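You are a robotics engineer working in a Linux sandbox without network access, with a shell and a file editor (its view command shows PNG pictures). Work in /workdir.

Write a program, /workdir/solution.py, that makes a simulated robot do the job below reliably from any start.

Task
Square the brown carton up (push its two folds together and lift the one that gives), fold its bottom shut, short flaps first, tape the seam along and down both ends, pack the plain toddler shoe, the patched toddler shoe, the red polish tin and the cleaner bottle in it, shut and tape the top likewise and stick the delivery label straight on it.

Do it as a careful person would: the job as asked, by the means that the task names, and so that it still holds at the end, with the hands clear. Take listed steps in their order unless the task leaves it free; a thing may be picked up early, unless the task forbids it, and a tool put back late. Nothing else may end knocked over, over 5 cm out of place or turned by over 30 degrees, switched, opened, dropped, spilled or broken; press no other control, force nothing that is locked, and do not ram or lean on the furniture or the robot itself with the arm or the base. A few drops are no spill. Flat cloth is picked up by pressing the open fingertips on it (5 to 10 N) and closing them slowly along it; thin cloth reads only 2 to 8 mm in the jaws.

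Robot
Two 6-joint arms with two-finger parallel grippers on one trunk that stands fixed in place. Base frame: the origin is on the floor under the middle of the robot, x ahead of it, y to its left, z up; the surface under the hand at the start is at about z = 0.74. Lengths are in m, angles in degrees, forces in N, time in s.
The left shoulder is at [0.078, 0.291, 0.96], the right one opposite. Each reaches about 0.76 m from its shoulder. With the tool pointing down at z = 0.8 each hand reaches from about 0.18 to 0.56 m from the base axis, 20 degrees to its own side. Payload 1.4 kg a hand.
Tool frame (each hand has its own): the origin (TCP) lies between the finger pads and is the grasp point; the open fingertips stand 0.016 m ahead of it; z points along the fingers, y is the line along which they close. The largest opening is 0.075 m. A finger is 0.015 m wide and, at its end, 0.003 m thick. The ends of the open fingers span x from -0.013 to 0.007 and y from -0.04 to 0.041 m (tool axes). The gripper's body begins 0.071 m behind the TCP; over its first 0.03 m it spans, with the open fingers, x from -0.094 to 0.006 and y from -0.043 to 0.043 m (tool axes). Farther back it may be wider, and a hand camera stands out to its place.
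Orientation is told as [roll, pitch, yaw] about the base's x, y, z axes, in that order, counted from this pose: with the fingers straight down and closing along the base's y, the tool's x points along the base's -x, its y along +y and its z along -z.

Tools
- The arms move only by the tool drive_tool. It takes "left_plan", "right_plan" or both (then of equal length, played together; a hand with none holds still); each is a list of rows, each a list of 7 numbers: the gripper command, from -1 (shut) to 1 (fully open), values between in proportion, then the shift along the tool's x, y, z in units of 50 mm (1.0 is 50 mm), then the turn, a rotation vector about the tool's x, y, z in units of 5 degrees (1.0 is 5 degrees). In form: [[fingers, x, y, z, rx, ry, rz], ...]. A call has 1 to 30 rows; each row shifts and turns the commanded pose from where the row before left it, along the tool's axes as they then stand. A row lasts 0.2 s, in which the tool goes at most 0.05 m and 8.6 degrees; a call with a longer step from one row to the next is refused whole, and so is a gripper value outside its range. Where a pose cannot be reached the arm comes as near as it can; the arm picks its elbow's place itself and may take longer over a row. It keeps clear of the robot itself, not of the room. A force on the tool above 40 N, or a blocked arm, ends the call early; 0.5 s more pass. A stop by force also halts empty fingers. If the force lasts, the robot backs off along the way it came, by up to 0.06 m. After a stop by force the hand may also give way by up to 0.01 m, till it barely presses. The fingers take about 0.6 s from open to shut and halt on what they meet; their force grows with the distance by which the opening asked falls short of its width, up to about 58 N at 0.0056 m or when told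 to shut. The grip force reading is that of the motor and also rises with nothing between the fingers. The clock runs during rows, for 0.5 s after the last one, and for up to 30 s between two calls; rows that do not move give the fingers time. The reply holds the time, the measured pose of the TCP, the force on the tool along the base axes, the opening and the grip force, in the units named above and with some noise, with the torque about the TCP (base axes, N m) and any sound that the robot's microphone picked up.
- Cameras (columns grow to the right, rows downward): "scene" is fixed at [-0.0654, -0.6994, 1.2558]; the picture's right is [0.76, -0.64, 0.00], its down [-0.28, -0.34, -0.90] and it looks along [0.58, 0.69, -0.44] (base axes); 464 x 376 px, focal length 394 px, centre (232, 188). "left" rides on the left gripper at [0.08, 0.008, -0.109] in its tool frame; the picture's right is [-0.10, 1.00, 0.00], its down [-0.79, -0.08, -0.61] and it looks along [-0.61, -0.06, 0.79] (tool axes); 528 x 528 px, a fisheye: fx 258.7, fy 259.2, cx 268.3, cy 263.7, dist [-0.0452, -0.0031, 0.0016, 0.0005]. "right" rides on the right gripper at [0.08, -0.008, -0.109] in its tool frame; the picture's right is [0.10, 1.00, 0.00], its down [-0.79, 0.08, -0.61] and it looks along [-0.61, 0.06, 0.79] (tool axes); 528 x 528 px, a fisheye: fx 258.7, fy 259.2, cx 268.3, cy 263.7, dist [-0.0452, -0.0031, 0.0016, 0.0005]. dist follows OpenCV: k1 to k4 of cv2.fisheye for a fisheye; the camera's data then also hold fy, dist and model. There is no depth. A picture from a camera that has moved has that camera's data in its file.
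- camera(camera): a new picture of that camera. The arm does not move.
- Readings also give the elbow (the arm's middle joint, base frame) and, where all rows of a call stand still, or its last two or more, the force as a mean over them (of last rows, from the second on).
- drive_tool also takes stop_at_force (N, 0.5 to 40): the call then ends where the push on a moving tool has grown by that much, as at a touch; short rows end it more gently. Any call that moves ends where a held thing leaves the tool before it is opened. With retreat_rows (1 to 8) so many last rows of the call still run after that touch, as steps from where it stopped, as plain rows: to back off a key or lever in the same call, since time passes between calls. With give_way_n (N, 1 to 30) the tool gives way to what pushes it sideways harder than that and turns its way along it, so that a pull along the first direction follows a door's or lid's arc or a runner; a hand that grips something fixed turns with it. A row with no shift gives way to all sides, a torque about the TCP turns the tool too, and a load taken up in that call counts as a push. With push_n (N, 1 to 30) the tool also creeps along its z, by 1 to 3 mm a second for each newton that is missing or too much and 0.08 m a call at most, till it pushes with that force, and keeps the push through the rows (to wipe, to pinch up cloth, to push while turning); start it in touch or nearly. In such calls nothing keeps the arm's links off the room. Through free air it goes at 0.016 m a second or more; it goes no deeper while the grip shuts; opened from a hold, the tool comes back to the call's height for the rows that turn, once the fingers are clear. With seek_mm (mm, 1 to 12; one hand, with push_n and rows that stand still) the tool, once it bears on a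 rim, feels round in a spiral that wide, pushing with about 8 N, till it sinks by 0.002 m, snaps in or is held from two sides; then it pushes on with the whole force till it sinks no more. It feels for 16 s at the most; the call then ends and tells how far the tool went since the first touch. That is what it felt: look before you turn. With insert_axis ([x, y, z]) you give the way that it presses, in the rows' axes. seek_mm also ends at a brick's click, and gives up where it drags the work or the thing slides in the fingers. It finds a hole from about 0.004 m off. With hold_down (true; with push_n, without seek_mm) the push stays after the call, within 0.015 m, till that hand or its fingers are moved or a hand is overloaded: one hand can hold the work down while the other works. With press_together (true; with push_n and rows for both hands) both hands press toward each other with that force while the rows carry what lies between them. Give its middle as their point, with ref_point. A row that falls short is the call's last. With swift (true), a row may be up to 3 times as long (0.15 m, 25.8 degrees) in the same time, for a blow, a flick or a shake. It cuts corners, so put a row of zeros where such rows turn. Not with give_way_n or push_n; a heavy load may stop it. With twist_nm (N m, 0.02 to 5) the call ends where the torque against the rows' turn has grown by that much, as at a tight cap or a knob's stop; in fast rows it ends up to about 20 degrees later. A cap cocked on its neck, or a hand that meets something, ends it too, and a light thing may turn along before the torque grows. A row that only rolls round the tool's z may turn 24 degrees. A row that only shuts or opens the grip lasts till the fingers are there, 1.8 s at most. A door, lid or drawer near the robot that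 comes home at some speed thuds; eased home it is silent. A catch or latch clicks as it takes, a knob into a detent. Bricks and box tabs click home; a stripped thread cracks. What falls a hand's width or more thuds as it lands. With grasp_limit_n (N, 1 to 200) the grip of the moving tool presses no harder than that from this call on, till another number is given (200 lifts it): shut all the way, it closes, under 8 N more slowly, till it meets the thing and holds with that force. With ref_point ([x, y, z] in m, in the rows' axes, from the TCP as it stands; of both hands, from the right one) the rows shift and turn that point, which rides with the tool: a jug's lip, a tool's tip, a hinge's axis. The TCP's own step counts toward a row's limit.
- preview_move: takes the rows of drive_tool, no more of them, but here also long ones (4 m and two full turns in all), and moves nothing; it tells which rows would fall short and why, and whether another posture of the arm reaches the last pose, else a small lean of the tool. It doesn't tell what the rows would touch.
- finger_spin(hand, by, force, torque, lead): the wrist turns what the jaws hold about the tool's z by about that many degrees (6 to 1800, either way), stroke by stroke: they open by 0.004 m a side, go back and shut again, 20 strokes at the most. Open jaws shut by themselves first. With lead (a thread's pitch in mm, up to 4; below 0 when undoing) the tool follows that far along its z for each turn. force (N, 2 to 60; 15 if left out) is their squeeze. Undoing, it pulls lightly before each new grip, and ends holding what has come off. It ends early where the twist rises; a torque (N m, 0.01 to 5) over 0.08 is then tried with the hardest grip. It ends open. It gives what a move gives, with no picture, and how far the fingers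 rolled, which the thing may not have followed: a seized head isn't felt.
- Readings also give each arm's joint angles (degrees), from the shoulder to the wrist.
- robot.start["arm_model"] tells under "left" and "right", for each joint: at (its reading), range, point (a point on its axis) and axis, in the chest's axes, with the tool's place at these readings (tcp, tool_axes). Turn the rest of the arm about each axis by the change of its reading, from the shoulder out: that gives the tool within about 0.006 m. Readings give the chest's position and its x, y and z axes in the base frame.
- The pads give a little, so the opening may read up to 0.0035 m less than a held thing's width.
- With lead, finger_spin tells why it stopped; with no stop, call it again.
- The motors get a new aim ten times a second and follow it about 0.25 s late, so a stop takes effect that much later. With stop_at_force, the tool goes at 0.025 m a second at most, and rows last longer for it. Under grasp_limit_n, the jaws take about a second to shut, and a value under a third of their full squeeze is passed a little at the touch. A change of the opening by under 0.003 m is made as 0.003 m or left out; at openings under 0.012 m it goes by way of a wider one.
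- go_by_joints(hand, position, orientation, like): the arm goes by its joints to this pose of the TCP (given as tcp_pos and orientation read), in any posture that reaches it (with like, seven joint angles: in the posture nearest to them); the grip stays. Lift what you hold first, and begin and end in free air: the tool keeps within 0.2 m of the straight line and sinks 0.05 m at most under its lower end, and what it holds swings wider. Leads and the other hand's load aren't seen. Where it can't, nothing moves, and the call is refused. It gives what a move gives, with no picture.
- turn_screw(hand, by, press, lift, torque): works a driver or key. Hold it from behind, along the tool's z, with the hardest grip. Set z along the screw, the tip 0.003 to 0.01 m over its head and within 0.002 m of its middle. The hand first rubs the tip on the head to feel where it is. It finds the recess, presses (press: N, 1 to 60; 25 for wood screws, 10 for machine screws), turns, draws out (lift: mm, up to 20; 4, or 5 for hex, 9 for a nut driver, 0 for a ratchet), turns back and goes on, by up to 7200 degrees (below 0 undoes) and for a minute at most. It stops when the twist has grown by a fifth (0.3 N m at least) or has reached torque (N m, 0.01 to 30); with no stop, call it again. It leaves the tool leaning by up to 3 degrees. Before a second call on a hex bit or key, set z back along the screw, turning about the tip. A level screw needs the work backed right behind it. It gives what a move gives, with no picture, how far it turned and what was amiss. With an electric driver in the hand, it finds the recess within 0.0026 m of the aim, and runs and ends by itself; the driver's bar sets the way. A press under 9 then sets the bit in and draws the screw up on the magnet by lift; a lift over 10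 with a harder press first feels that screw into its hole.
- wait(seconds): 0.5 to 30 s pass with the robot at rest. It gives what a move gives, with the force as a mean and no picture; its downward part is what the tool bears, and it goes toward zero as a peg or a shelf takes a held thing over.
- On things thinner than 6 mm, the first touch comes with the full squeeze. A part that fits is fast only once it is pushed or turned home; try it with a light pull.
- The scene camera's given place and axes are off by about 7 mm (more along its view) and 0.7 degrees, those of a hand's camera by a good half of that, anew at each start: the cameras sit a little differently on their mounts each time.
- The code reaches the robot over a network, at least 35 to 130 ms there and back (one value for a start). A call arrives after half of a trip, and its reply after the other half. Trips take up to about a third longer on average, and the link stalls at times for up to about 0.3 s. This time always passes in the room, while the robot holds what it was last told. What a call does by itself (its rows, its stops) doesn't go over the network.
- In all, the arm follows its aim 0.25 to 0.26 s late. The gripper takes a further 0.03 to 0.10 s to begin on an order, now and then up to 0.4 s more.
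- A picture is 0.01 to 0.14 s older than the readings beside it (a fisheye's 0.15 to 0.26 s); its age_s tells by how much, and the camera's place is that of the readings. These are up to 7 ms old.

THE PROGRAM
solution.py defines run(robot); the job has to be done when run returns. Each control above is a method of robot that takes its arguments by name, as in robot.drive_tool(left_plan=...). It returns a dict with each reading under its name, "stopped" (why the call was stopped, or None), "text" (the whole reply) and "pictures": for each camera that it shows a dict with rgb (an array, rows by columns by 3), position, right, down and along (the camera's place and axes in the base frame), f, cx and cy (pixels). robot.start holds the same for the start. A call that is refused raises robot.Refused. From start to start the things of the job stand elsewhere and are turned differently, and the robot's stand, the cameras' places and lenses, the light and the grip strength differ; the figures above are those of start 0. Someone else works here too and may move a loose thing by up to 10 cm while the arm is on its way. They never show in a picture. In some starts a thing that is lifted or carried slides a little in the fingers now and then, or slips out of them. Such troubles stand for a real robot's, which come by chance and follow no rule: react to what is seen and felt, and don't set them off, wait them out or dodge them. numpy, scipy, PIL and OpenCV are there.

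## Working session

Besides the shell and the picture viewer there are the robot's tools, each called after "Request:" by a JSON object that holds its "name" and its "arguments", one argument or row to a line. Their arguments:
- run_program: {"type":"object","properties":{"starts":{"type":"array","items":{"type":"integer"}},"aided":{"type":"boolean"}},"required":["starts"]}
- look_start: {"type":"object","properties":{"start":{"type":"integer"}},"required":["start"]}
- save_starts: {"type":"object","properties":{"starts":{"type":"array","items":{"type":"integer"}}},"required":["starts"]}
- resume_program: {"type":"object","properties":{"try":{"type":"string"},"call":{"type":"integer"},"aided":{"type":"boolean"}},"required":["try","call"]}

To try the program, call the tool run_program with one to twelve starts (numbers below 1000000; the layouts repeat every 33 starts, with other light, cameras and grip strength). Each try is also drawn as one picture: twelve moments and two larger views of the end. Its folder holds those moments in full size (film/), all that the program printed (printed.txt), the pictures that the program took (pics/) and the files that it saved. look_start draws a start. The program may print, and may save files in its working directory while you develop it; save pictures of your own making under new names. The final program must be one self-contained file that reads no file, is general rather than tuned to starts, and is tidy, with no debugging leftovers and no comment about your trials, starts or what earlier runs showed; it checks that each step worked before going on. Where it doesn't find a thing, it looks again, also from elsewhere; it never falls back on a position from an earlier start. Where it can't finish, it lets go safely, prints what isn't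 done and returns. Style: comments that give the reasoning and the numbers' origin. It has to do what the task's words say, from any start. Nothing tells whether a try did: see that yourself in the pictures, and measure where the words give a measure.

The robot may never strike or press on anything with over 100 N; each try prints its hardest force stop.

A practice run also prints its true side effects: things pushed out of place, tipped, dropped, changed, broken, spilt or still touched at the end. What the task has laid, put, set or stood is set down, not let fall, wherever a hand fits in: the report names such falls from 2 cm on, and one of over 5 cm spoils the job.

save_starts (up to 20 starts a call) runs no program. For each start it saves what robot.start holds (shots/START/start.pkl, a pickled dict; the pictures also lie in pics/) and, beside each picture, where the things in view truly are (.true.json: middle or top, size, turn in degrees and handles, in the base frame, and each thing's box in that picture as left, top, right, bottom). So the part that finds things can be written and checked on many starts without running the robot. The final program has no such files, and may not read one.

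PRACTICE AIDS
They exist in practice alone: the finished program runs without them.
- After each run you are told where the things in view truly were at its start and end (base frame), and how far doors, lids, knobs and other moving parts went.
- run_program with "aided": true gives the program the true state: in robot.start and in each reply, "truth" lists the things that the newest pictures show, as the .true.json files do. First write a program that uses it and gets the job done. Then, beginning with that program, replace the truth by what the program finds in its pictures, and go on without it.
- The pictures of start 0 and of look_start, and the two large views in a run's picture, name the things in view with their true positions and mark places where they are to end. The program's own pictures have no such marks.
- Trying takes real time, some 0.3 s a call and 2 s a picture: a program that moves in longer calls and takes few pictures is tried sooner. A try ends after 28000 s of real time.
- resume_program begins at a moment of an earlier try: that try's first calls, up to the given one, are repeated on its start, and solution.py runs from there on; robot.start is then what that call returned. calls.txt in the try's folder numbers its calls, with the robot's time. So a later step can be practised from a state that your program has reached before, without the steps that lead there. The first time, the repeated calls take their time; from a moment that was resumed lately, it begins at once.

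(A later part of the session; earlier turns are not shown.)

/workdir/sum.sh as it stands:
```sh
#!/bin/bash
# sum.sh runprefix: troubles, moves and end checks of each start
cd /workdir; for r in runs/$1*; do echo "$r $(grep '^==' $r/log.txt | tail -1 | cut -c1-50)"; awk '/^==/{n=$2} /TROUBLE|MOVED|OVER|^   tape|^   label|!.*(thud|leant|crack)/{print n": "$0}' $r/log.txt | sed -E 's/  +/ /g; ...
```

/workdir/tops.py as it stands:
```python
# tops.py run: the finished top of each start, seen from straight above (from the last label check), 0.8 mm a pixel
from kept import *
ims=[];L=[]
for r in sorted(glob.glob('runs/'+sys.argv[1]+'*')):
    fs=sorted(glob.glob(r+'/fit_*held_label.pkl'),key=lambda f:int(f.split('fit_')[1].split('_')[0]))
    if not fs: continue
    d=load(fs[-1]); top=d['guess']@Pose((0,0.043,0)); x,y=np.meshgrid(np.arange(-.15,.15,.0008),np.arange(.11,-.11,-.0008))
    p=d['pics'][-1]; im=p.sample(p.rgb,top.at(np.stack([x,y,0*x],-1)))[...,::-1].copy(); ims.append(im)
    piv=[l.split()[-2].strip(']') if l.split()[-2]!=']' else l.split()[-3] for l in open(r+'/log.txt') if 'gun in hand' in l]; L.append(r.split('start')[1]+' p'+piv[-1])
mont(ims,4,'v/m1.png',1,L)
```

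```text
truly, at the start (base frame, m): brown carton middle [0.502, -0.15, 0.742], turned -78.0 degrees; plain toddler shoe middle [0.526, 0.193, 0.761], turned -6.0 degrees; brown carton inside top [0.453, -0.16, 0.828], turned -78.0 degrees; patched toddler shoe middle [0.422, 0.175, 0.761], turned 5.0 degrees; red polish tin middle [0.7, 0.027, 0.752], turned -61.0 degrees; cleaner bottle middle [0.732, 0.125, 0.784], turned 83.0 degrees; delivery label middle [0.647, 0.243, 0.815], turned -81.0 degrees; brown carton left bottom flap middle [0.401, -0.135, 0.749], turned to 0.0 degrees (shut 90.0, open 0.0); brown carton front bottom flap middle [0.405, -0.17, 0.742], turned to 0.0 degrees (shut 90.0, open 0.0); brown carton left wall middle [0.494, -0.116, 0.749], turned to 2.0 degrees (shut 90.0, open 0.0); brown carton back bottom flap middle [0.439, -0.337, 0.752], turned to 0.0 degrees (shut 90.0, open 0.0); brown carton left top flap middle [0.587, -0.097, 0.749], turned to 0.0 degrees (shut 90.0, open 0.0); brown carton right bottom flap middle [0.45, -0.37, 0.745], turned to -0.0 degrees (shut 90.0, open 0.0); brown carton back wall middle [0.536, -0.317, 0.752], turned to 178.0 degrees (shut 90.0, open 0.0); brown carton front top flap middle [0.598, -0.13, 0.742], turned to 0.0 degrees (shut 90.0, open 0.0); brown carton right wall middle [0.543, -0.351, 0.745], turned to 2.0 degrees (shut 90.0, open 0.0)
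truly, at the end (base frame, m): brown carton middle [0.522, -0.041, 0.797], turned -46.0 degrees; delivery label middle [0.422, -0.126, 0.855], turned -138.0 degrees; brown carton back top flap middle [0.424, -0.127, 0.853], turned to 90.2 degrees (shut 90.0, open 0.0); brown carton right top flap middle [0.513, -0.155, 0.848], turned to 91.8 degrees (shut 90.0, open 0.0); brown carton back wall middle [0.393, -0.158, 0.797], turned to 87.9 degrees (shut 90.0, open 0.0)
truly, parts that move: brown carton left bottom flap turns from 90 (shut) to 0 (open) degrees: 0 at the start, 0 to 156 on the way, 89.7 at the end; brown carton front bottom flap turns from 90 (shut) to 0 (open) degrees: 0 at the start, -1.7 to 90.3 on the way, 90 at the end; brown carton left wall turns from 90 (shut) to 0 (open) degrees: 2 at the start, 2 to 135 on the way, 92.1 at the end; brown carton back bottom flap turns from 90 (shut) to 0 (open) degrees: 0 at the start, -10.3 to 90.4 on the way, 90 at the end; brown carton left top flap turns from 90 (shut) to 0 (open) degrees: 0 at the start, 0 to 145.1 on the way, 90 at the end; brown carton right bottom flap turns from 90 (shut) to 0 (open) degrees: -0 at the start, -0.2 to 146.8 on the way, 89.7 at the end; brown carton back wall turns from 90 (shut) to 0 (open) degrees: 178 at the start, 45 to 178 on the way, 87.9 at the end; brown carton front top flap turns from 90 (shut) to 0 (open) degrees: 0 at the start, -12.6 to 90.3 on the way, 90.3 at the end
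Trying to square the carton up: the fingertips have slipped off a fold

start 82: the program ran to its end; ended at 1307 s after 689 calls; force stops 0; side effects: none; picture: runs/117_start82/film.png
truly, at the start (base frame, m): brown carton middle [0.455, -0.099, 0.742], turned -66.0 degrees; plain toddler shoe middle [0.379, 0.256, 0.761], turned 72.0 degrees; brown carton inside top [0.41, -0.119, 0.828], turned -66.0 degrees; patched toddler shoe middle [0.411, 0.117, 0.761], turned -85.0 degrees; red polish tin middle [0.599, 0.118, 0.752], turned -111.0 degrees; cleaner bottle middle [0.713, 0.003, 0.784], turned -142.0 degrees; delivery label middle [0.517, 0.256, 0.815], turned -90.0 degrees; brown carton left bottom flap middle [0.354, -0.105, 0.749], turned to 0.0 degrees (shut 90.0, open 0.0); brown carton front bottom flap middle [0.365, -0.138, 0.742], turned to 0.0 degrees (shut 90.0, open 0.0); brown carton left wall middle [0.441, -0.066, 0.749], turned to 2.0 degrees (shut 90.0, open 0.0); label feeder middle [0.543, 0.256, 0.777], turned -90.0 degrees; brown carton back bottom flap middle [0.434, -0.294, 0.752], turned to 0.0 degrees (shut 90.0, open 0.0); brown carton left top flap middle [0.528, -0.028, 0.749], turned to 0.0 degrees (shut 90.0, open 0.0); brown carton right bottom flap middle [0.451, -0.324, 0.745], turned to -0.0 degrees (shut 90.0, open 0.0); brown carton front top flap middle [0.546, -0.059, 0.742], turned to 0.0 degrees (shut 90.0, open 0.0); brown carton back wall middle [0.524, -0.254, 0.752], turned to 178.0 degrees (shut 90.0, open 0.0)
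truly, at the end (base frame, m): brown carton middle [0.489, -0.057, 0.797], turned -49.0 degrees; delivery label middle [0.383, -0.138, 0.855], turned -139.0 degrees; brown carton back top flap middle [0.386, -0.138, 0.853], turned to 90.2 degrees (shut 90.0, open 0.0); brown carton right top flap middle [0.474, -0.17, 0.847], turned to 92.3 degrees (shut 90.0, open 0.0); brown carton back wall middle [0.353, -0.166, 0.797], turned to 88.0 degrees (shut 90.0, open 0.0); brown carton right wall middle [0.501, -0.204, 0.797], turned to 92.0 degrees (shut 90.0, open 0.0); brown carton front top flap middle [0.456, -0.086, 0.853], turned to 90.2 degrees (shut 90.0, open 0.0); label feeder middle [0.543, 0.256, 0.777], turned -90.0 degrees
truly, parts that move: brown carton left bottom flap turns from 90 (shut) to 0 (open) degrees: 0 at the start, 0 to 152 on the way, 89.7 at the end; brown carton front bottom flap turns from 90 (shut) to 0 (open) degrees: 0 at the start, -1.6 to 90.3 on the way, 90 at the end; brown carton left wall turns from 90 (shut) to 0 (open) degrees: 2 at the start, 2 to 135 on the way, 92 at the end; brown carton back bottom flap turns from 90 (shut) to 0 (open) degrees: 0 at the start, -10.4 to 90.3 on the way, 90 at the end; brown carton left top flap turns from 90 (shut) to 0 (open) degrees: 0 at the start, 0 to 144.7 on the way, 90 at the end; brown carton right bottom flap turns from 90 (shut) to 0 (open) degrees: -0 at the start, -0 to 146.5 on the way, 89.7 at the end; brown carton front top flap turns from 90 (shut) to 0 (open) degrees: 0 at the start, -10.9 to 90.3 on the way, 90.2 at the end; brown carton back wall turns from 90 (shut) to 0 (open) degrees: 178 at the start, 45 to 178 on the way, 88 at the end

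start 83: the program ran to its end; ended at 1306 s after 707 calls; force stops 0; side effects: none; picture: runs/117_start83/film.png
truly, at the start (base frame, m): brown carton middle [0.428, -0.1, 0.742], turned -59.0 degrees; plain toddler shoe middle [0.483, 0.3, 0.761], turned -30.0 degrees; brown carton inside top [0.385, -0.126, 0.828], turned -59.0 degrees; patched toddler shoe middle [0.363, 0.107, 0.761], turned -89.0 degrees; red polish tin middle [0.621, 0.015, 0.752], turned 60.0 degrees; cleaner bottle middle [0.491, 0.125, 0.784], turned 101.0 degrees; delivery label middle [0.664, 0.192, 0.815], turned -66.0 degrees; brown carton left bottom flap middle [0.328, -0.118, 0.749], turned to 0.0 degrees (shut 90.0, open 0.0); brown carton front bottom flap middle [0.343, -0.151, 0.742], turned to 0.0 degrees (shut 90.0, open 0.0); brown carton left wall middle [0.41, -0.07, 0.749], turned to 2.0 degrees (shut 90.0, open 0.0); brown carton back bottom flap middle [0.429, -0.297, 0.752], turned to 0.0 degrees (shut 90.0, open 0.0); brown carton left top flap middle [0.492, -0.022, 0.749], turned to 0.0 degrees (shut 90.0, open 0.0); brown carton back wall middle [0.514, -0.247, 0.752], turned to 178.0 degrees (shut 90.0, open 0.0); brown carton right bottom flap middle [0.45, -0.325, 0.745], turned to -0.0 degrees (shut 90.0, open 0.0); brown carton front top flap middle [0.513, -0.05, 0.742], turned to 0.0 degrees (shut 90.0, open 0.0); brown carton right wall middle [0.532, -0.277, 0.745], turned to 2.0 degrees (shut 90.0, open 0.0)
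truly, at the end (base frame, m): brown carton middle [0.506, -0.05, 0.797], turned -48.0 degrees; delivery label middle [0.405, -0.134, 0.855], turned -138.0 degrees; brown carton back top flap middle [0.405, -0.133, 0.853], turned to 90.2 degrees (shut 90.0, open 0.0); brown carton right top flap middle [0.493, -0.164, 0.847], turned to 92.5 degrees (shut 90.0, open 0.0); brown carton back wall middle [0.372, -0.162, 0.797], turned to 87.9 degrees (shut 90.0, open 0.0); brown carton right wall middle [0.521, -0.197, 0.797], turned to 92.1 degrees (shut 90.0, open 0.0); brown carton front top flap middle [0.473, -0.079, 0.853], turned to 90.3 degrees (shut 90.0, open 0.0)
truly, parts that move: brown carton left bottom flap turns from 90 (shut) to 0 (open) degrees: 0 at the start, 0 to 153.3 on the way, 89.7 at the end; brown carton front bottom flap turns from 90 (shut) to 0 (open) degrees: 0 at the start, -2.1 to 90.3 on the way, 90 at the end; brown carton left wall turns from 90 (shut) to 0 (open) degrees: 2 at the start, 2 to 135 on the way, 92.1 at the end; brown carton back bottom flap turns from 90 (shut) to 0 (open) degrees: 0 at the start, -10.3 to 90.3 on the way, 90 at the end; brown carton left top flap turns from 90 (shut) to 0 (open) degrees: 0 at the start, 0 to 145.5 on the way, 90 at the end; brown carton back wall turns from 90 (shut) to 0 (open) degrees: 178 at the start, 45 to 178 on the way, 87.9 at the end; brown carton right bottom flap turns from 90 (shut) to 0 (open) degrees: -0 at the start, -0 to 146 on the way, 89.7 at the end; brown carton front top flap turns from 90 (shut) to 0 (open) degrees: 0 at the start, -12 to 90.3 on the way, 90.3 at the end

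start 84: the program ran to its end; ended at 1256 s after 660 calls; force stops 0; side effects: none; picture: runs/117_start84/film.png
truly, at the start (base frame, m): plain toddler shoe middle [0.353, 0.265, 0.761], turned -72.0 degrees; brown carton inside top [0.356, -0.065, 0.828], turned -109.0 degrees; patched toddler shoe middle [0.306, 0.121, 0.761], turned 101.0 degrees; red polish tin middle [0.634, -0.025, 0.752], turned -35.0 degrees; cleaner bottle middle [0.467, 0.374, 0.784], turned -106.0 degrees; delivery label middle [0.528, 0.2, 0.815], turned -84.0 degrees; brown carton front bottom flap middle [0.31, -0.049, 0.742], turned to 0.0 degrees (shut 90.0, open 0.0); brown carton left bottom flap middle [0.325, -0.017, 0.749], turned to 0.0 degrees (shut 90.0, open 0.0); brown carton back bottom flap middle [0.255, -0.21, 0.752], turned to 0.0 degrees (shut 90.0, open 0.0); brown carton left wall middle [0.415, -0.048, 0.749], turned to 2.0 degrees (shut 90.0, open 0.0); brown carton right bottom flap middle [0.247, -0.245, 0.745], turned to -0.0 degrees (shut 90.0, open 0.0); brown carton back wall middle [0.348, -0.242, 0.752], turned to 178.0 degrees (shut 90.0, open 0.0); brown carton right wall middle [0.337, -0.275, 0.745], turned to 2.0 degrees (shut 90.0, open 0.0); brown carton left top flap middle [0.505, -0.079, 0.749], turned to 0.0 degrees (shut 90.0, open 0.0); brown carton front top flap middle [0.497, -0.113, 0.742], turned to 0.0 degrees (shut 90.0, open 0.0); label feeder middle [0.554, 0.203, 0.777], turned -84.0 degrees
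truly, at the end (base frame, m): brown carton middle [0.497, -0.049, 0.797], turned -48.0 degrees; delivery label middle [0.399, -0.131, 0.855], turned -138.0 degrees; brown carton back top flap middle [0.396, -0.132, 0.853], turned to 90.2 degrees (shut 90.0, open 0.0); brown carton right top flap middle [0.485, -0.162, 0.848], turned to 91.1 degrees (shut 90.0, open 0.0); brown carton back wall middle [0.364, -0.161, 0.797], turned to 87.9 degrees (shut 90.0, open 0.0); brown carton right wall middle [0.512, -0.195, 0.797], turned to 92.1 degrees (shut 90.0, open 0.0); brown carton front top flap middle [0.465, -0.078, 0.853], turned to 90.2 degrees (shut 90.0, open 0.0); label feeder middle [0.554, 0.203, 0.777], turned -84.0 degrees; brown carton left top flap middle [0.377, -0.047, 0.849], turned to 90.0 degrees (shut 90.0, open 0.0)
truly, parts that move: brown carton front bottom flap turns from 90 (shut) to 0 (open) degrees: 0 at the start, -1.9 to 90.3 on the way, 90 at the end; brown carton left bottom flap turns from 90 (shut) to 0 (open) degrees: 0 at the start, 0 to 153.7 on the way, 89.7 at the end; brown carton back bottom flap turns from 90 (shut) to 0 (open) degrees: 0 at the start, -9.9 to 90.3 on the way, 90 at the end; brown carton left wall turns from 90 (shut) to 0 (open) degrees: 2 at the start, 2 to 135 on the way, 92.1 at the end; brown carton right bottom flap turns from 90 (shut) to 0 (open) degrees: -0 at the start, -0 to 143.2 on the way, 89.7 at the end; brown carton back wall turns from 90 (shut) to 0 (open) degrees: 178 at the start, 45 to 178 on the way, 87.9 at the end; brown carton right wall turns from 90 (shut) to 0 (open) degrees: 2 at the start, 2 to 135 on the way, 92.1 at the end; brown carton left top flap turns from 90 (shut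) to 0 (open) degrees: 0 at the start, 0 to 145.9 on the way, 90 at the end

start 85: the program ran to its end; ended at 2018 s after 1100 calls; force stops 0; side effects: none; picture: runs/117_start85/film.png
truly, at the start (base frame, m): brown carton middle [0.379, -0.086, 0.742], turned -111.0 degrees; plain toddler shoe middle [0.267, 0.332, 0.761], turned 79.0 degrees; brown carton inside top [0.332, -0.068, 0.828], turned -111.0 degrees; patched toddler shoe middle [0.261, 0.137, 0.761], turned 74.0 degrees; red polish tin middle [0.422, 0.126, 0.752], turned -95.0 degrees; cleaner bottle middle [0.611, 0.121, 0.784], turned -178.0 degrees; delivery label middle [0.408, 0.26, 0.815], turned -75.0 degrees; label feeder middle [0.433, 0.266, 0.777], turned -75.0 degrees; brown carton left bottom flap middle [0.303, -0.019, 0.749], turned to 0.0 degrees (shut 90.0, open 0.0); brown carton front bottom flap middle [0.287, -0.05, 0.742], turned to 0.0 degrees (shut 90.0, open 0.0); brown carton left wall middle [0.391, -0.053, 0.749], turned to 2.0 degrees (shut 90.0, open 0.0); brown carton back bottom flap middle [0.225, -0.208, 0.752], turned to 0.0 degrees (shut 90.0, open 0.0); brown carton back wall middle [0.317, -0.244, 0.752], turned to 178.0 degrees (shut 90.0, open 0.0); brown carton right bottom flap middle [0.216, -0.242, 0.745], turned to -0.0 degrees (shut 90.0, open 0.0); brown carton left top flap middle [0.48, -0.088, 0.749], turned to 0.0 degrees (shut 90.0, open 0.0); brown carton right wall middle [0.304, -0.277, 0.745], turned to 2.0 degrees (shut 90.0, open 0.0)
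truly, at the end (base frame, m): delivery label middle [0.424, -0.135, 0.855], turned -128.0 degrees; brown carton back top flap middle [0.423, -0.134, 0.853], turned to 90.2 degrees (shut 90.0, open 0.0); label feeder middle [0.433, 0.266, 0.777], turned -75.0 degrees; brown carton right top flap middle [0.515, -0.152, 0.847], turned to 92.2 degrees (shut 90.0, open 0.0); brown carton back wall middle [0.396, -0.167, 0.797], turned to 88.1 degrees (shut 90.0, open 0.0); brown carton front top flap middle [0.484, -0.071, 0.853], turned to 90.2 degrees (shut 90.0, open 0.0)
truly, parts that move: brown carton left bottom flap turns from 90 (shut) to 0 (open) degrees: 0 at the start, 0 to 152.4 on the way, 89.9 at the end; brown carton front bottom flap turns from 90 (shut) to 0 (open) degrees: 0 at the start, -2.1 to 90.3 on the way, 90.2 at the end; brown carton left wall turns from 90 (shut) to 0 (open) degrees: 2 at the start, 2 to 135 on the way, 91.9 at the end; brown carton back bottom flap turns from 90 (shut) to 0 (open) degrees: 0 at the start, -10.3 to 90.3 on the way, 90 at the end; brown carton back wall turns from 90 (shut) to 0 (open) degrees: 178 at the start, 45 to 178 on the way, 88.1 at the end; brown carton right bottom flap turns from 90 (shut) to 0 (open) degrees: -0 at the start, -0 to 145.9 on the way, 89.8 at the end; brown carton left top flap turns from 90 (shut) to 0 (open) degrees: 0 at the start, 0 to 145.5 on the way, 90 at the end; brown carton right wall turns from 90 (shut) to 0 (open) degrees: 2 at the start, 2 to 135 on the way, 91.9 at the end
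Trying to pack the bottle: a move was stopped: stopped in row 4 (right hand): the held thing left the tool; the commanded pose is now the measured one
Trying to tape the top: the strip of tape is not whole
Trying to tape the top: the strip of tape is not whole
Trying to tape the top: the strip of tape is not whole
Trying to tape the top: a move was stopped: stopped in row 4 (right hand): the held thing left the tool; the commanded pose is now the measured one
Trying to tape the top: the strip of tape is not whole

start 86: the program ran to its end; ended at 1258 s after 677 calls; force stops 0; side effects: none; picture: runs/117_start86/film.png
truly, at the start (base frame, m): plain toddler shoe middle [0.344, 0.202, 0.761], turned 176.0 degrees; brown carton inside top [0.41, -0.165, 0.828], turned -90.0 degrees; patched toddler shoe middle [0.37, 0.062, 0.761], turned -80.0 degrees; red polish tin middle [0.525, 0.018, 0.752], turned -90.0 degrees; cleaner bottle middle [0.641, -0.007, 0.784], turned -172.0 degrees; delivery label middle [0.565, 0.135, 0.815], turned -90.0 degrees; brown carton left bottom flap middle [0.365, -0.13, 0.749], turned to 0.0 degrees (shut 90.0, open 0.0); brown carton front bottom flap middle [0.361, -0.165, 0.742], turned to 0.0 degrees (shut 90.0, open 0.0); brown carton back bottom flap middle [0.361, -0.335, 0.752], turned to 0.0 degrees (shut 90.0, open 0.0); brown carton left wall middle [0.46, -0.13, 0.749], turned to 2.0 degrees (shut 90.0, open 0.0); brown carton right bottom flap middle [0.365, -0.37, 0.745], turned to -0.0 degrees (shut 90.0, open 0.0); brown carton back wall middle [0.46, -0.335, 0.752], turned to 178.0 degrees (shut 90.0, open 0.0); brown carton right wall middle [0.46, -0.37, 0.745], turned to 2.0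 degrees (shut 90.0, open 0.0); brown carton left top flap middle [0.555, -0.13, 0.749], turned to 0.0 degrees (shut 90.0, open 0.0); brown carton front top flap middle [0.559, -0.165, 0.742], turned to 0.0 degrees (shut 90.0, open 0.0); brown carton back top flap middle [0.559, -0.335, 0.752], turned to 0.0 degrees (shut 90.0, open 0.0)
truly, at the end (base frame, m): brown carton middle [0.504, -0.053, 0.797], turned -48.0 degrees; delivery label middle [0.404, -0.137, 0.855], turned -138.0 degrees; brown carton back top flap middle [0.403, -0.135, 0.853], turned to 90.2 degrees (shut 90.0, open 0.0); brown carton right top flap middle [0.491, -0.166, 0.847], turned to 92.3 degrees (shut 90.0, open 0.0); brown carton back wall middle [0.371, -0.164, 0.797], turned to 87.9 degrees (shut 90.0, open 0.0); brown carton front top flap middle [0.472, -0.082, 0.853], turned to 90.2 degrees (shut 90.0, open 0.0); brown carton right wall middle [0.519, -0.199, 0.797], turned to 92.1 degrees (shut 90.0, open 0.0)
truly, parts that move: brown carton left bottom flap turns from 90 (shut) to 0 (open) degrees: 0 at the start, 0 to 152.7 on the way, 89.7 at the end; brown carton front bottom flap turns from 90 (shut) to 0 (open) degrees: 0 at the start, -1.8 to 90.3 on the way, 90 at the end; brown carton back bottom flap turns from 90 (shut) to 0 (open) degrees: 0 at the start, -9.5 to 90.3 on the way, 90 at the end; brown carton left wall turns from 90 (shut) to 0 (open) degrees: 2 at the start, 2 to 135 on the way, 92.1 at the end; brown carton right bottom flap turns from 90 (shut) to 0 (open) degrees: -0 at the start, -0 to 146.9 on the way, 89.7 at the end; brown carton back wall turns from 90 (shut) to 0 (open) degrees: 178 at the start, 45 to 178 on the way, 87.9 at the end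; brown carton right wall turns from 90 (shut) to 0 (open) degrees: 2 at the start, 2 to 135 on the way, 92.1 at the end; brown carton left top flap turns from 90 (shut) to 0 (open) degrees: 0 at the start, 0 to 144.9 on the way, 90 at the end

start 87: the program ran to its end; ended at 1342 s after 691 calls; force stops 0; side effects: none; picture: runs/117_start87/film.png
truly, at the start (base frame, m): brown carton middle [0.485, -0.061, 0.742], turned -77.0 degrees; plain toddler shoe middle [0.532, 0.259, 0.761], turned 151.0 degrees; brown carton inside top [0.437, -0.072, 0.828], turned -77.0 degrees; patched toddler shoe middle [0.43, 0.127, 0.761], turned -94.0 degrees; red polish tin middle [0.561, 0.135, 0.752], turned -93.0 degrees; cleaner bottle middle [0.704, 0.004, 0.784], turned 91.0 degrees; delivery label middle [0.696, 0.203, 0.815], turned -66.0 degrees; brown carton left bottom flap middle [0.385, -0.049, 0.749], turned to 0.0 degrees (shut 90.0, open 0.0); brown carton front bottom flap middle [0.389, -0.084, 0.742], turned to 0.0 degrees (shut 90.0, open 0.0); brown carton left wall middle [0.477, -0.026, 0.749], turned to 2.0 degrees (shut 90.0, open 0.0); brown carton back bottom flap middle [0.429, -0.249, 0.752], turned to 0.0 degrees (shut 90.0, open 0.0); brown carton right bottom flap middle [0.441, -0.282, 0.745], turned to -0.0 degrees (shut 90.0, open 0.0); brown carton back wall middle [0.525, -0.226, 0.752], turned to 178.0 degrees (shut 90.0, open 0.0); brown carton left top flap middle [0.569, -0.004, 0.749], turned to 0.0 degrees (shut 90.0, open 0.0); brown carton right wall middle [0.533, -0.26, 0.745], turned to 2.0 degrees (shut 90.0, open 0.0); brown carton front top flap middle [0.581, -0.038, 0.742], turned to 0.0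 degrees (shut 90.0, open 0.0)
truly, at the end (base frame, m): brown carton middle [0.49, -0.046, 0.797], turned -47.0 degrees; delivery label middle [0.39, -0.132, 0.855], turned -139.0 degrees; brown carton back top flap middle [0.39, -0.129, 0.853], turned to 90.2 degrees (shut 90.0, open 0.0); brown carton right top flap middle [0.479, -0.159, 0.847], turned to 92.6 degrees (shut 90.0, open 0.0); brown carton back wall middle [0.358, -0.159, 0.797], turned to 87.9 degrees (shut 90.0, open 0.0); brown carton right wall middle [0.507, -0.192, 0.797], turned to 92.1 degrees (shut 90.0, open 0.0); brown carton front top flap middle [0.459, -0.075, 0.853], turned to 90.2 degrees (shut 90.0, open 0.0)
truly, parts that move: brown carton left bottom flap turns from 90 (shut) to 0 (open) degrees: 0 at the start, 0 to 152.4 on the way, 89.7 at the end; brown carton front bottom flap turns from 90 (shut) to 0 (open) degrees: 0 at the start, -2 to 90.3 on the way, 90 at the end; brown carton left wall turns from 90 (shut) to 0 (open) degrees: 2 at the start, 2 to 135 on the way, 92.1 at the end; brown carton back bottom flap turns from 90 (shut) to 0 (open) degrees: 0 at the start, -10 to 90.3 on the way, 90 at the end; brown carton right bottom flap turns from 90 (shut) to 0 (open) degrees: -0 at the start, -0 to 146.6 on the way, 89.7 at the end; brown carton back wall turns from 90 (shut) to 0 (open) degrees: 178 at the start, 45 to 178 on the way, 87.9 at the end; brown carton left top flap turns from 90 (shut) to 0 (open) degrees: 0 at the start, 0 to 144.5 on the way, 90 at the end; brown carton right wall turns from 90 (shut) to 0 (open) degrees: 2 at the start, 2 to 135 on the way, 92.1 at the end

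start 88: the program ran to its end; ended at 1250 s after 681 calls; force stops 0; side effects: none; picture: runs/117_start88/film.png
truly, at the start (base frame, m): plain toddler shoe middle [0.293, 0.207, 0.761], turned -66.0 degrees; brown carton inside top [0.398, -0.168, 0.828], turned -106.0 degrees; patched toddler shoe middle [0.386, 0.037, 0.761], turned -93.0 degrees; red polish tin middle [0.594, 0.015, 0.752], turned 3.0 degrees; cleaner bottle middle [0.518, 0.252, 0.784], turned 129.0 degrees; delivery label middle [0.57, 0.137, 0.815], turned -91.0 degrees; brown carton front bottom flap middle [0.351, -0.155, 0.742], turned to 0.0 degrees (shut 90.0, open 0.0); brown carton left bottom flap middle [0.365, -0.122, 0.749], turned to 0.0 degrees (shut 90.0, open 0.0); brown carton back bottom flap middle [0.304, -0.318, 0.752], turned to 0.0 degrees (shut 90.0, open 0.0); brown carton left wall middle [0.456, -0.149, 0.749], turned to 2.0 degrees (shut 90.0, open 0.0); brown carton right bottom flap middle [0.298, -0.353, 0.745], turned to -0.0 degrees (shut 90.0, open 0.0); brown carton back wall middle [0.399, -0.345, 0.752], turned to 178.0 degrees (shut 90.0, open 0.0); brown carton right wall middle [0.389, -0.379, 0.745], turned to 2.0 degrees (shut 90.0, open 0.0); brown carton left top flap middle [0.547, -0.175, 0.749], turned to 0.0 degrees (shut 90.0, open 0.0); brown carton front top flap middle [0.541, -0.21, 0.742], turned to 0.0 degrees (shut 90.0, open 0.0); brown carton back top flap middle [0.493, -0.373, 0.752], turned to 0.0 degrees (shut 90.0, open 0.0)
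truly, at the end (base frame, m): brown carton middle [0.498, -0.058, 0.797], turned -49.0 degrees; delivery label middle [0.397, -0.139, 0.855], turned -141.0 degrees; brown carton back top flap middle [0.395, -0.139, 0.853], turned to 90.2 degrees (shut 90.0, open 0.0); brown carton right top flap middle [0.483, -0.171, 0.848], turned to 92.0 degrees (shut 90.0, open 0.0); brown carton back wall middle [0.363, -0.167, 0.797], turned to 87.9 degrees (shut 90.0, open 0.0); brown carton front top flap middle [0.465, -0.086, 0.853], turned to 90.2 degrees (shut 90.0, open 0.0); brown carton right wall middle [0.51, -0.205, 0.797], turned to 92.1 degrees (shut 90.0, open 0.0); brown carton left top flap middle [0.377, -0.054, 0.849], turned to 90.0 degrees (shut 90.0, open 0.0)
truly, parts that move: brown carton front bottom flap turns from 90 (shut) to 0 (open) degrees: 0 at the start, -2.3 to 90.3 on the way, 90 at the end; brown carton left bottom flap turns from 90 (shut) to 0 (open) degrees: 0 at the start, 0 to 154.4 on the way, 89.7 at the end; brown carton back bottom flap turns from 90 (shut) to 0 (open) degrees: 0 at the start, -10.1 to 90.4 on the way, 90 at the end; brown carton left wall turns from 90 (shut) to 0 (open) degrees: 2 at the start, 2 to 135 on the way, 92.1 at the end; brown carton right bottom flap turns from 90 (shut) to 0 (open) degrees: -0 at the start, -0 to 147.8 on the way, 89.7 at the end; brown carton back wall turns from 90 (shut) to 0 (open) degrees: 178 at the start, 45 to 178 on the way, 87.9 at the end; brown carton right wall turns from 90 (shut) to 0 (open) degrees: 2 at the start, 2 to 135 on the way, 92.1 at the end; brown carton left top flap turns from 90 (shut) to 0 (open) degrees: 0 at the start, 0 to 145.4 on the way, 90 at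 the end

start 89: the program ran to its end; ended at 1693 s after 886 calls; force stops 0; side effects: none; picture: runs/117_start89/film.png
truly, at the start (base frame, m): plain toddler shoe middle [0.36, 0.184, 0.761], turned -121.0 degrees; brown carton inside top [0.36, -0.165, 0.828], turned -90.0 degrees; patched toddler shoe middle [0.335, 0.024, 0.761], turned -91.0 degrees; red polish tin middle [0.501, 0.014, 0.752], turned 118.0 degrees; cleaner bottle middle [0.586, -0.053, 0.784], turned -37.0 degrees; delivery label middle [0.515, 0.135, 0.815], turned -90.0 degrees; brown carton left bottom flap middle [0.315, -0.13, 0.749], turned to 0.0 degrees (shut 90.0, open 0.0); brown carton front bottom flap middle [0.311, -0.165, 0.742], turned to 0.0 degrees (shut 90.0, open 0.0); brown carton left wall middle [0.41, -0.13, 0.749], turned to 2.0 degrees (shut 90.0, open 0.0); brown carton back bottom flap middle [0.311, -0.335, 0.752], turned to 0.0 degrees (shut 90.0, open 0.0); brown carton left top flap middle [0.505, -0.13, 0.749], turned to 0.0 degrees (shut 90.0, open 0.0); brown carton front top flap middle [0.509, -0.165, 0.742], turned to 0.0 degrees (shut 90.0, open 0.0); brown carton back wall middle [0.41, -0.335, 0.752], turned to 178.0 degrees (shut 90.0, open 0.0); brown carton right bottom flap middle [0.315, -0.37, 0.745], turned to -0.0 degrees (shut 90.0, open 0.0); label feeder middle [0.541, 0.135, 0.777], turned -90.0 degrees; brown carton right wall middle [0.41, -0.37, 0.745], turned to 2.0 degrees (shut 90.0, open 0.0)
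truly, at the end (base frame, m): brown carton middle [0.48, -0.047, 0.797], turned -51.0 degrees; delivery label middle [0.375, -0.125, 0.855], turned -141.0 degrees; brown carton right top flap middle [0.462, -0.159, 0.848], turned to 91.4 degrees (shut 90.0, open 0.0); brown carton back top flap middle [0.375, -0.125, 0.853], turned to 90.2 degrees (shut 90.0, open 0.0); brown carton back wall middle [0.342, -0.152, 0.797], turned to 87.9 degrees (shut 90.0, open 0.0); brown carton right wall middle [0.488, -0.194, 0.797], turned to 92.1 degrees (shut 90.0, open 0.0); brown carton front top flap middle [0.446, -0.074, 0.853], turned to 90.2 degrees (shut 90.0, open 0.0)
truly, parts that move: brown carton left bottom flap turns from 90 (shut) to 0 (open) degrees: 0 at the start, 0 to 151.8 on the way, 89.7 at the end; brown carton front bottom flap turns from 90 (shut) to 0 (open) degrees: 0 at the start, -2 to 90.3 on the way, 90 at the end; brown carton left wall turns from 90 (shut) to 0 (open) degrees: 2 at the start, 2 to 135 on the way, 92.1 at the end; brown carton back bottom flap turns from 90 (shut) to 0 (open) degrees: 0 at the start, -9.6 to 90.3 on the way, 90 at the end; brown carton left top flap turns from 90 (shut) to 0 (open) degrees: 0 at the start, 0 to 144.2 on the way, 90 at the end; brown carton front top flap turns from 90 (shut) to 0 (open) degrees: 0 at the start, -11.1 to 90.3 on the way, 90.2 at the end; brown carton back wall turns from 90 (shut) to 0 (open) degrees: 178 at the start, 45 to 178 on the way, 87.9 at the end; brown carton right bottom flap turns from 90 (shut) to 0 (open) degrees: -0 at the start, -0 to 149 on the way, 89.7 at the end
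Trying to square the carton up: the carton does not look as it should
Trying to square the carton up: the carton has not stayed square
```

```bash
cd /workdir && ./sum.sh 117 2>&1 | cut -c1-260 | head -120
```

```text
runs/117_start69 == 28 take the hands away  call 677 t1275 cpu46
10: tape 4 11 {'rip': 17, 'snap': 1} True 
23: tape 4 11 {'rip': 17, 'snap': 1} True 
26: label 
runs/117_start75 == 28 take the hands away  call 760 t1390 cpu45
10: tape 4 11 {'rip': 17, 'snap': 1} True 
15: TROUBLE a move was stopped: stopped in row 6 (left hand): the held thing left the tool | _play < move < travel < set_down < carry < pack
16: TROUBLE a move was stopped: stopped in row 4 (right hand): the held thing left the tool | _play < move < take < pack
23: tape 4 11 {'rip': 17, 'snap': 1} True 
26: label 
runs/117_start80 == 28 take the hands away  call 696 t1277 cpu45
4: OVER right joint 3 2.1 [ .428 -.164 .901]
10: tape 4 11 {'rip': 17, 'snap': 1} True 
23: tape 4 11 {'rip': 17, 'snap': 1} True 
26: label 
runs/117_start81 == 28 take the hands away  call 725 t1374 cpu46
4: TROUBLE the fingertips have slipped off a fold | square_up
10: tape 4 11 {'rip': 17, 'snap': 1} True 
23: tape 4 11 {'rip': 17, 'snap': 1} True 
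26: label 
runs/117_start82 == 28 take the hands away  call 688 t1304 cpu44
10: tape 4 11 {'rip': 17, 'snap': 1} True 
23: tape 4 11 {'rip': 17, 'snap': 1} True 
26: label 
runs/117_start83 == 28 take the hands away  call 706 t1303 cpu45
10: tape 4 11 {'rip': 17, 'snap': 1} True 
23: tape 4 11 {'rip': 17, 'snap': 1} True 
26: label 
runs/117_start84 == 28 take the hands away  call 659 t1253 cpu45
10: tape 4 11 {'rip': 17, 'snap': 1} True 
23: tape 4 11 {'rip': 17, 'snap': 1} True 
26: label 
runs/117_start85 == 28 take the hands away  call 1099 t2016 cpu84
10: tape 4 11 {'rip': 17, 'snap': 1} True 
17: TROUBLE a move was stopped: stopped in row 4 (right hand): the held thing left the tool | _play < move < take < pack
23: tape 4 11 {'rip': 21, 'snap': 5} False 
23: TROUBLE the strip of tape is not whole | tape
23: tape 4 11 {'rip': 19, 'snap': 3} False 
23: TROUBLE the strip of tape is not whole | tape
23: tape 4 11 {'rip': 20, 'snap': 4} False 
23: TROUBLE the strip of tape is not whole | tape
23: TROUBLE a move was stopped: stopped in row 4 (right hand): the held thing left the tool | _play < move < take < tape
23: tape 4 11 {'rip': 19, 'snap': 3} False 
23: TROUBLE the strip of tape is not whole | tape
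23: tape 4 11 {'rip': 19, 'snap': 3} True 
26: label 
runs/117_start86 == 28 take the hands away  call 676 t1255 cpu46
10: tape 4 11 {'rip': 17, 'snap': 1} True 
23: tape 4 11 {'rip': 17, 'snap': 1} True 
26: label 
runs/117_start87 == 28 take the hands away  call 690 t1340 cpu46
10: tape 4 11 {'rip': 17, 'snap': 1} True 
23: tape 4 11 {'rip': 17, 'snap': 1} True 
26: label 
runs/117_start88 == 28 take the hands away  call 680 t1248 cpu44
10: tape 4 11 {'rip': 17, 'snap': 1} True 
23: tape 4 11 {'rip': 17, 'snap': 1} True 
26: label 
runs/117_start89 == 28 take the hands away  call 885 t1690 cpu69
4: TROUBLE the carton does not look as it should | locate_carton < square_up
4: TROUBLE the carton has not stayed square | square_up
10: tape 4 12 {'rip': 18, 'snap': 1} True 
23: tape 4 11 {'rip': 17, 'snap': 1} True 
26: label 
```

```bash
cd /workdir && python3 tops.py 117; cat lg.sh ctx.sh
```

```text
#!/bin/bash
# lg.sh [run] [first step] [last step]: compact log; A=1 shows every call
r=$(ls -d runs/${1:-}* | tail -n 1); echo $r
awk -v a=${2:-0} -v b=${3:-99} '/^==/{n=$2} n>=a&&n<=b' $r/log.txt | { [ -n "$A" ] && cat || grep -vE '^#[0-9]+( [LR]\[[^!]*| cam [a-z]+ *|)$'; } | sed -E 's/  +/ /g; s/heard: //; s/\b0\././g' | grep -vE "${X:-^zzz}" | cut -c1-${W:-190}
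#!/bin/bash
# ctx.sh run pattern [lines before] [after]: the calls round the first match
cd /workdir; r=$(ls -d runs/$1* | tail -1); grep -vE "^#[0-9]+ cam" $r/log.txt | grep -m1 -B${3:-6} -A${4:-0} -E "$2" | sed -E 's/  +/ /g; s/\b0\././g; s/; the commanded pose is now the measured one//; s/\(the readings are from after the stop\)//; s/out of reach, approached as far as the arm can//' | cut -c1-${W:-230}; echo
```

```bash
cd /workdir && A=1 W=200 ./lg.sh 117_start85 21 23 | grep -vE '^#[0-9]+ cam' | awk '/== 23/{n++} n==1' | head -75
```

```text
== 23 tape the top call 553 t1001 cpu48
#554 R[301,-590,882] F[-4,4,-1] o0 e[1,0,1]
 search gun .218 -.702 35 q0.77 
 best grip the gun 1
#557 R[301,-590,881] F[2,-2,0] o60 e[0,1,0]
#558 R[245,-690,839] F[0,0,2] o60 e[0,-1,2]
#559 R[245,-688,837] F[-2,4,1] o60 e[0,-1,1]
 search gun .219 -.703 35 q0.86 
#562 R[245,-691,778] F[0,0,2] o60 e[0,-1,2]
#563 R[246,-691,778] F[0,-2,2] o22 e[1,-2,2]
#564 R[247,-689,818] F[0,-1,-6] o22 e[-3,-5,-5]
#565 R[607,-380,1010] F[0,0,-1] o22 e[-3,-2,-12]
#566 R[585,-294,995] F[-1,0,-2] o22 e[-1,0,-11]
#567 R[584,-293,995] F[-4,1,-4] o22 e[-2,-1,-11]
 gun in hand [.003 8.5 ] q0.91
#570 L[404,-82,868] F[2,-3,14] o62 e[38,-42,40]
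#571 R[564,-266,999] F[5,-4,-6] o22 e[5,-8,-5]
 R [-132, -50] (102, 2.5) -> [-132, -1, -50] {} 
#572 R[562,-265,997] F[6,-4,-4] o22 e[18,-19,3] !rip
 R [-132, -50] (102, 7) -> [-128, 1, -50] {'rip': 1} 
#573 R[563,-265,1021] F[2,-4,-7] o22 e[18,-20,-2] !rip
 R [-132, -24] (102, 7, -1) -> [-128, 1, -26] {'rip': 2} 
#574 R[564,-265,1028] F[3,-5,-8] o22 e[14,-16,-3] !rip
 R [-132, -18] (102, 5.5, -1) -> [-129, 0, -19] {'rip': 3} 
#575 R[564,-266,1033] F[3,-3,-7] o22 e[14,-17,-4]
 R [-132, -13] (102, 5.5, -1) -> [-129, 1, -14] {'rip': 3} 
#576 R[564,-265,1038] F[4,-4,-7] o22 e[14,-16,-4]
 R [-132, -8] (102, 5.5, -1) -> [-129, 0, -10] {'rip': 3} 
#577 R[564,-265,1044] F[3,-4,-6] o22 e[14,-16,-3]
 R [-132, -3] (102, 5.5, -1) -> [-128, 0, -3] {'rip': 3} 
#578 R[563,-263,1050] F[4,-4,-4] o22 e[13,-14,-2] !rip
 R [-132, 2] (102, 5.5, -1) -> [-124, -2, 4] {'rip': 4} 
#579 R[550,-253,1046] F[1,-1,-5] o22 e[1,-4,-10]
 R [-132, 7] (102, 5.5, -1) -> [-87, 11, 12] {'rip': 4} 
#580 R[510,-202,1066] F[4,-1,3] o22 e[3,0,8] !rip, rip
 R [-87, 12] (92, 1, 9) -> [-74, 4, 8] {'rip': 6} 

#581 L[415,-95,899] F[0,1,-3] o62 e[0,0,-2]
#582 L[415,-94,900] F[0,1,-1] o0 e[0,0,-1]
#583 L[440,-10,866] F[-2,-4,13] o0 e[5,-21,32]
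#584 R[417,-88,1072] F[4,1,3] o22 e[8,0,24] !rip, rip, rip
#585 R[320,25,1051] F[0,-2,7] o22 e[4,-3,11] !rip, rip, rip, rip
#586 R[303,43,1045] F[-1,-3,2] o22 e[4,-4,7] !rip
 R [87, 8] (48, 1, 8) -> [89, -4, 7] {'rip': 14} 
#587 R[290,56,1039] F[1,-3,3] o22 e[3,-5,4]
 R [97, 7] (45, 1, 7) -> [98, -2, 7] {'rip': 14} 
#588 R[285,60,1040] F[1,-3,2] o22 e[3,-4,4] !rip
 R [102, 7] (45, 1, 7) -> [104, -2, 8] {'rip': 15} 
#589 R[282,64,1040] F[-1,-4,1] o22 e[3,-3,5]
 R [107, 7] (45, 1, 7) -> [109, -2, 8] {'rip': 15} 
#590 R[278,67,1040] F[1,-4,2] o22 e[3,-4,4]
 R [112, 7] (45, 1, 7) -> [114, -1, 8] {'rip': 15} 
#591 R[274,70,1040] F[0,-3,2] o22 e[3,-4,4]
 R [117, 7] (45, 1, 7) -> [118, 0, 8] {'rip': 15} 
#592 R[271,74,1039] F[1,-4,4] o22 e[3,-5,3]
 R [122, 7] (45, 1, 7) -> [123, 0, 7] {'rip': 15} 
#593 R[264,79,1026] F[0,-3,-4] o22 e[0,-3,-10]
 R [127, 7] (45, 1, 7) -> [143, 7, -13] {'rip': 15} 
#594 R[242,109,992] F[0,-4,-3] o22 e[-1,0,-12]
 R [143, -19] (37,) -> [145, 0, -22] {'rip': 15} 
#595 R[244,108,988] F[0,-2,-3] o22 e[-2,3,-10]
 R [143, -19] (36, -2.5) -> [135, 3, -19] {'rip': 15} 
#596 R[246,106,988] F[-3,3,-3] o22 e[-4,6,-8]
 R [135, -19] (35, -3) -> [133, 0, -19] {'rip': 15} 
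#597 R[249,104,987] F[-4,6,-7] o22 e[-9,16,-5] !rip
 R [133, -19] (35, -7) -> [131, -1, -20] {'rip': 16} 
#598 R[248,105,949] F[-5,5,-1] o22 e[-9,16,-3] !rip, snap, rip
 R [133, -57] (35, -7, 1) -> [131, -1, -58] {'rip': 18, 'snap': 1} 
#599 R[282,65,991] F[-3,8,-4] o22 e[-9,14,-6] !snap, rip, snap, rip, snap, rip, snap
 R [133, -57] (54, -5) -> [133, -3, -56] {'rip': 21, 'snap': 5} 
#600 R[248,101,987] F[0,-1,-5] o22 e[-1,-1,-12]
 R [170, -52] (50,) -> [172, 0, -54] {'rip': 21, 'snap': 5} 
 tape 4 11 {'rip': 21, 'snap': 5} False 
#601 L[440,-14,897] F[-1,0,-3] o0 e[-1,0,-2]
#602 L[376,301,1180] F[0,-1,-2] o0 e[0,0,-1]
```

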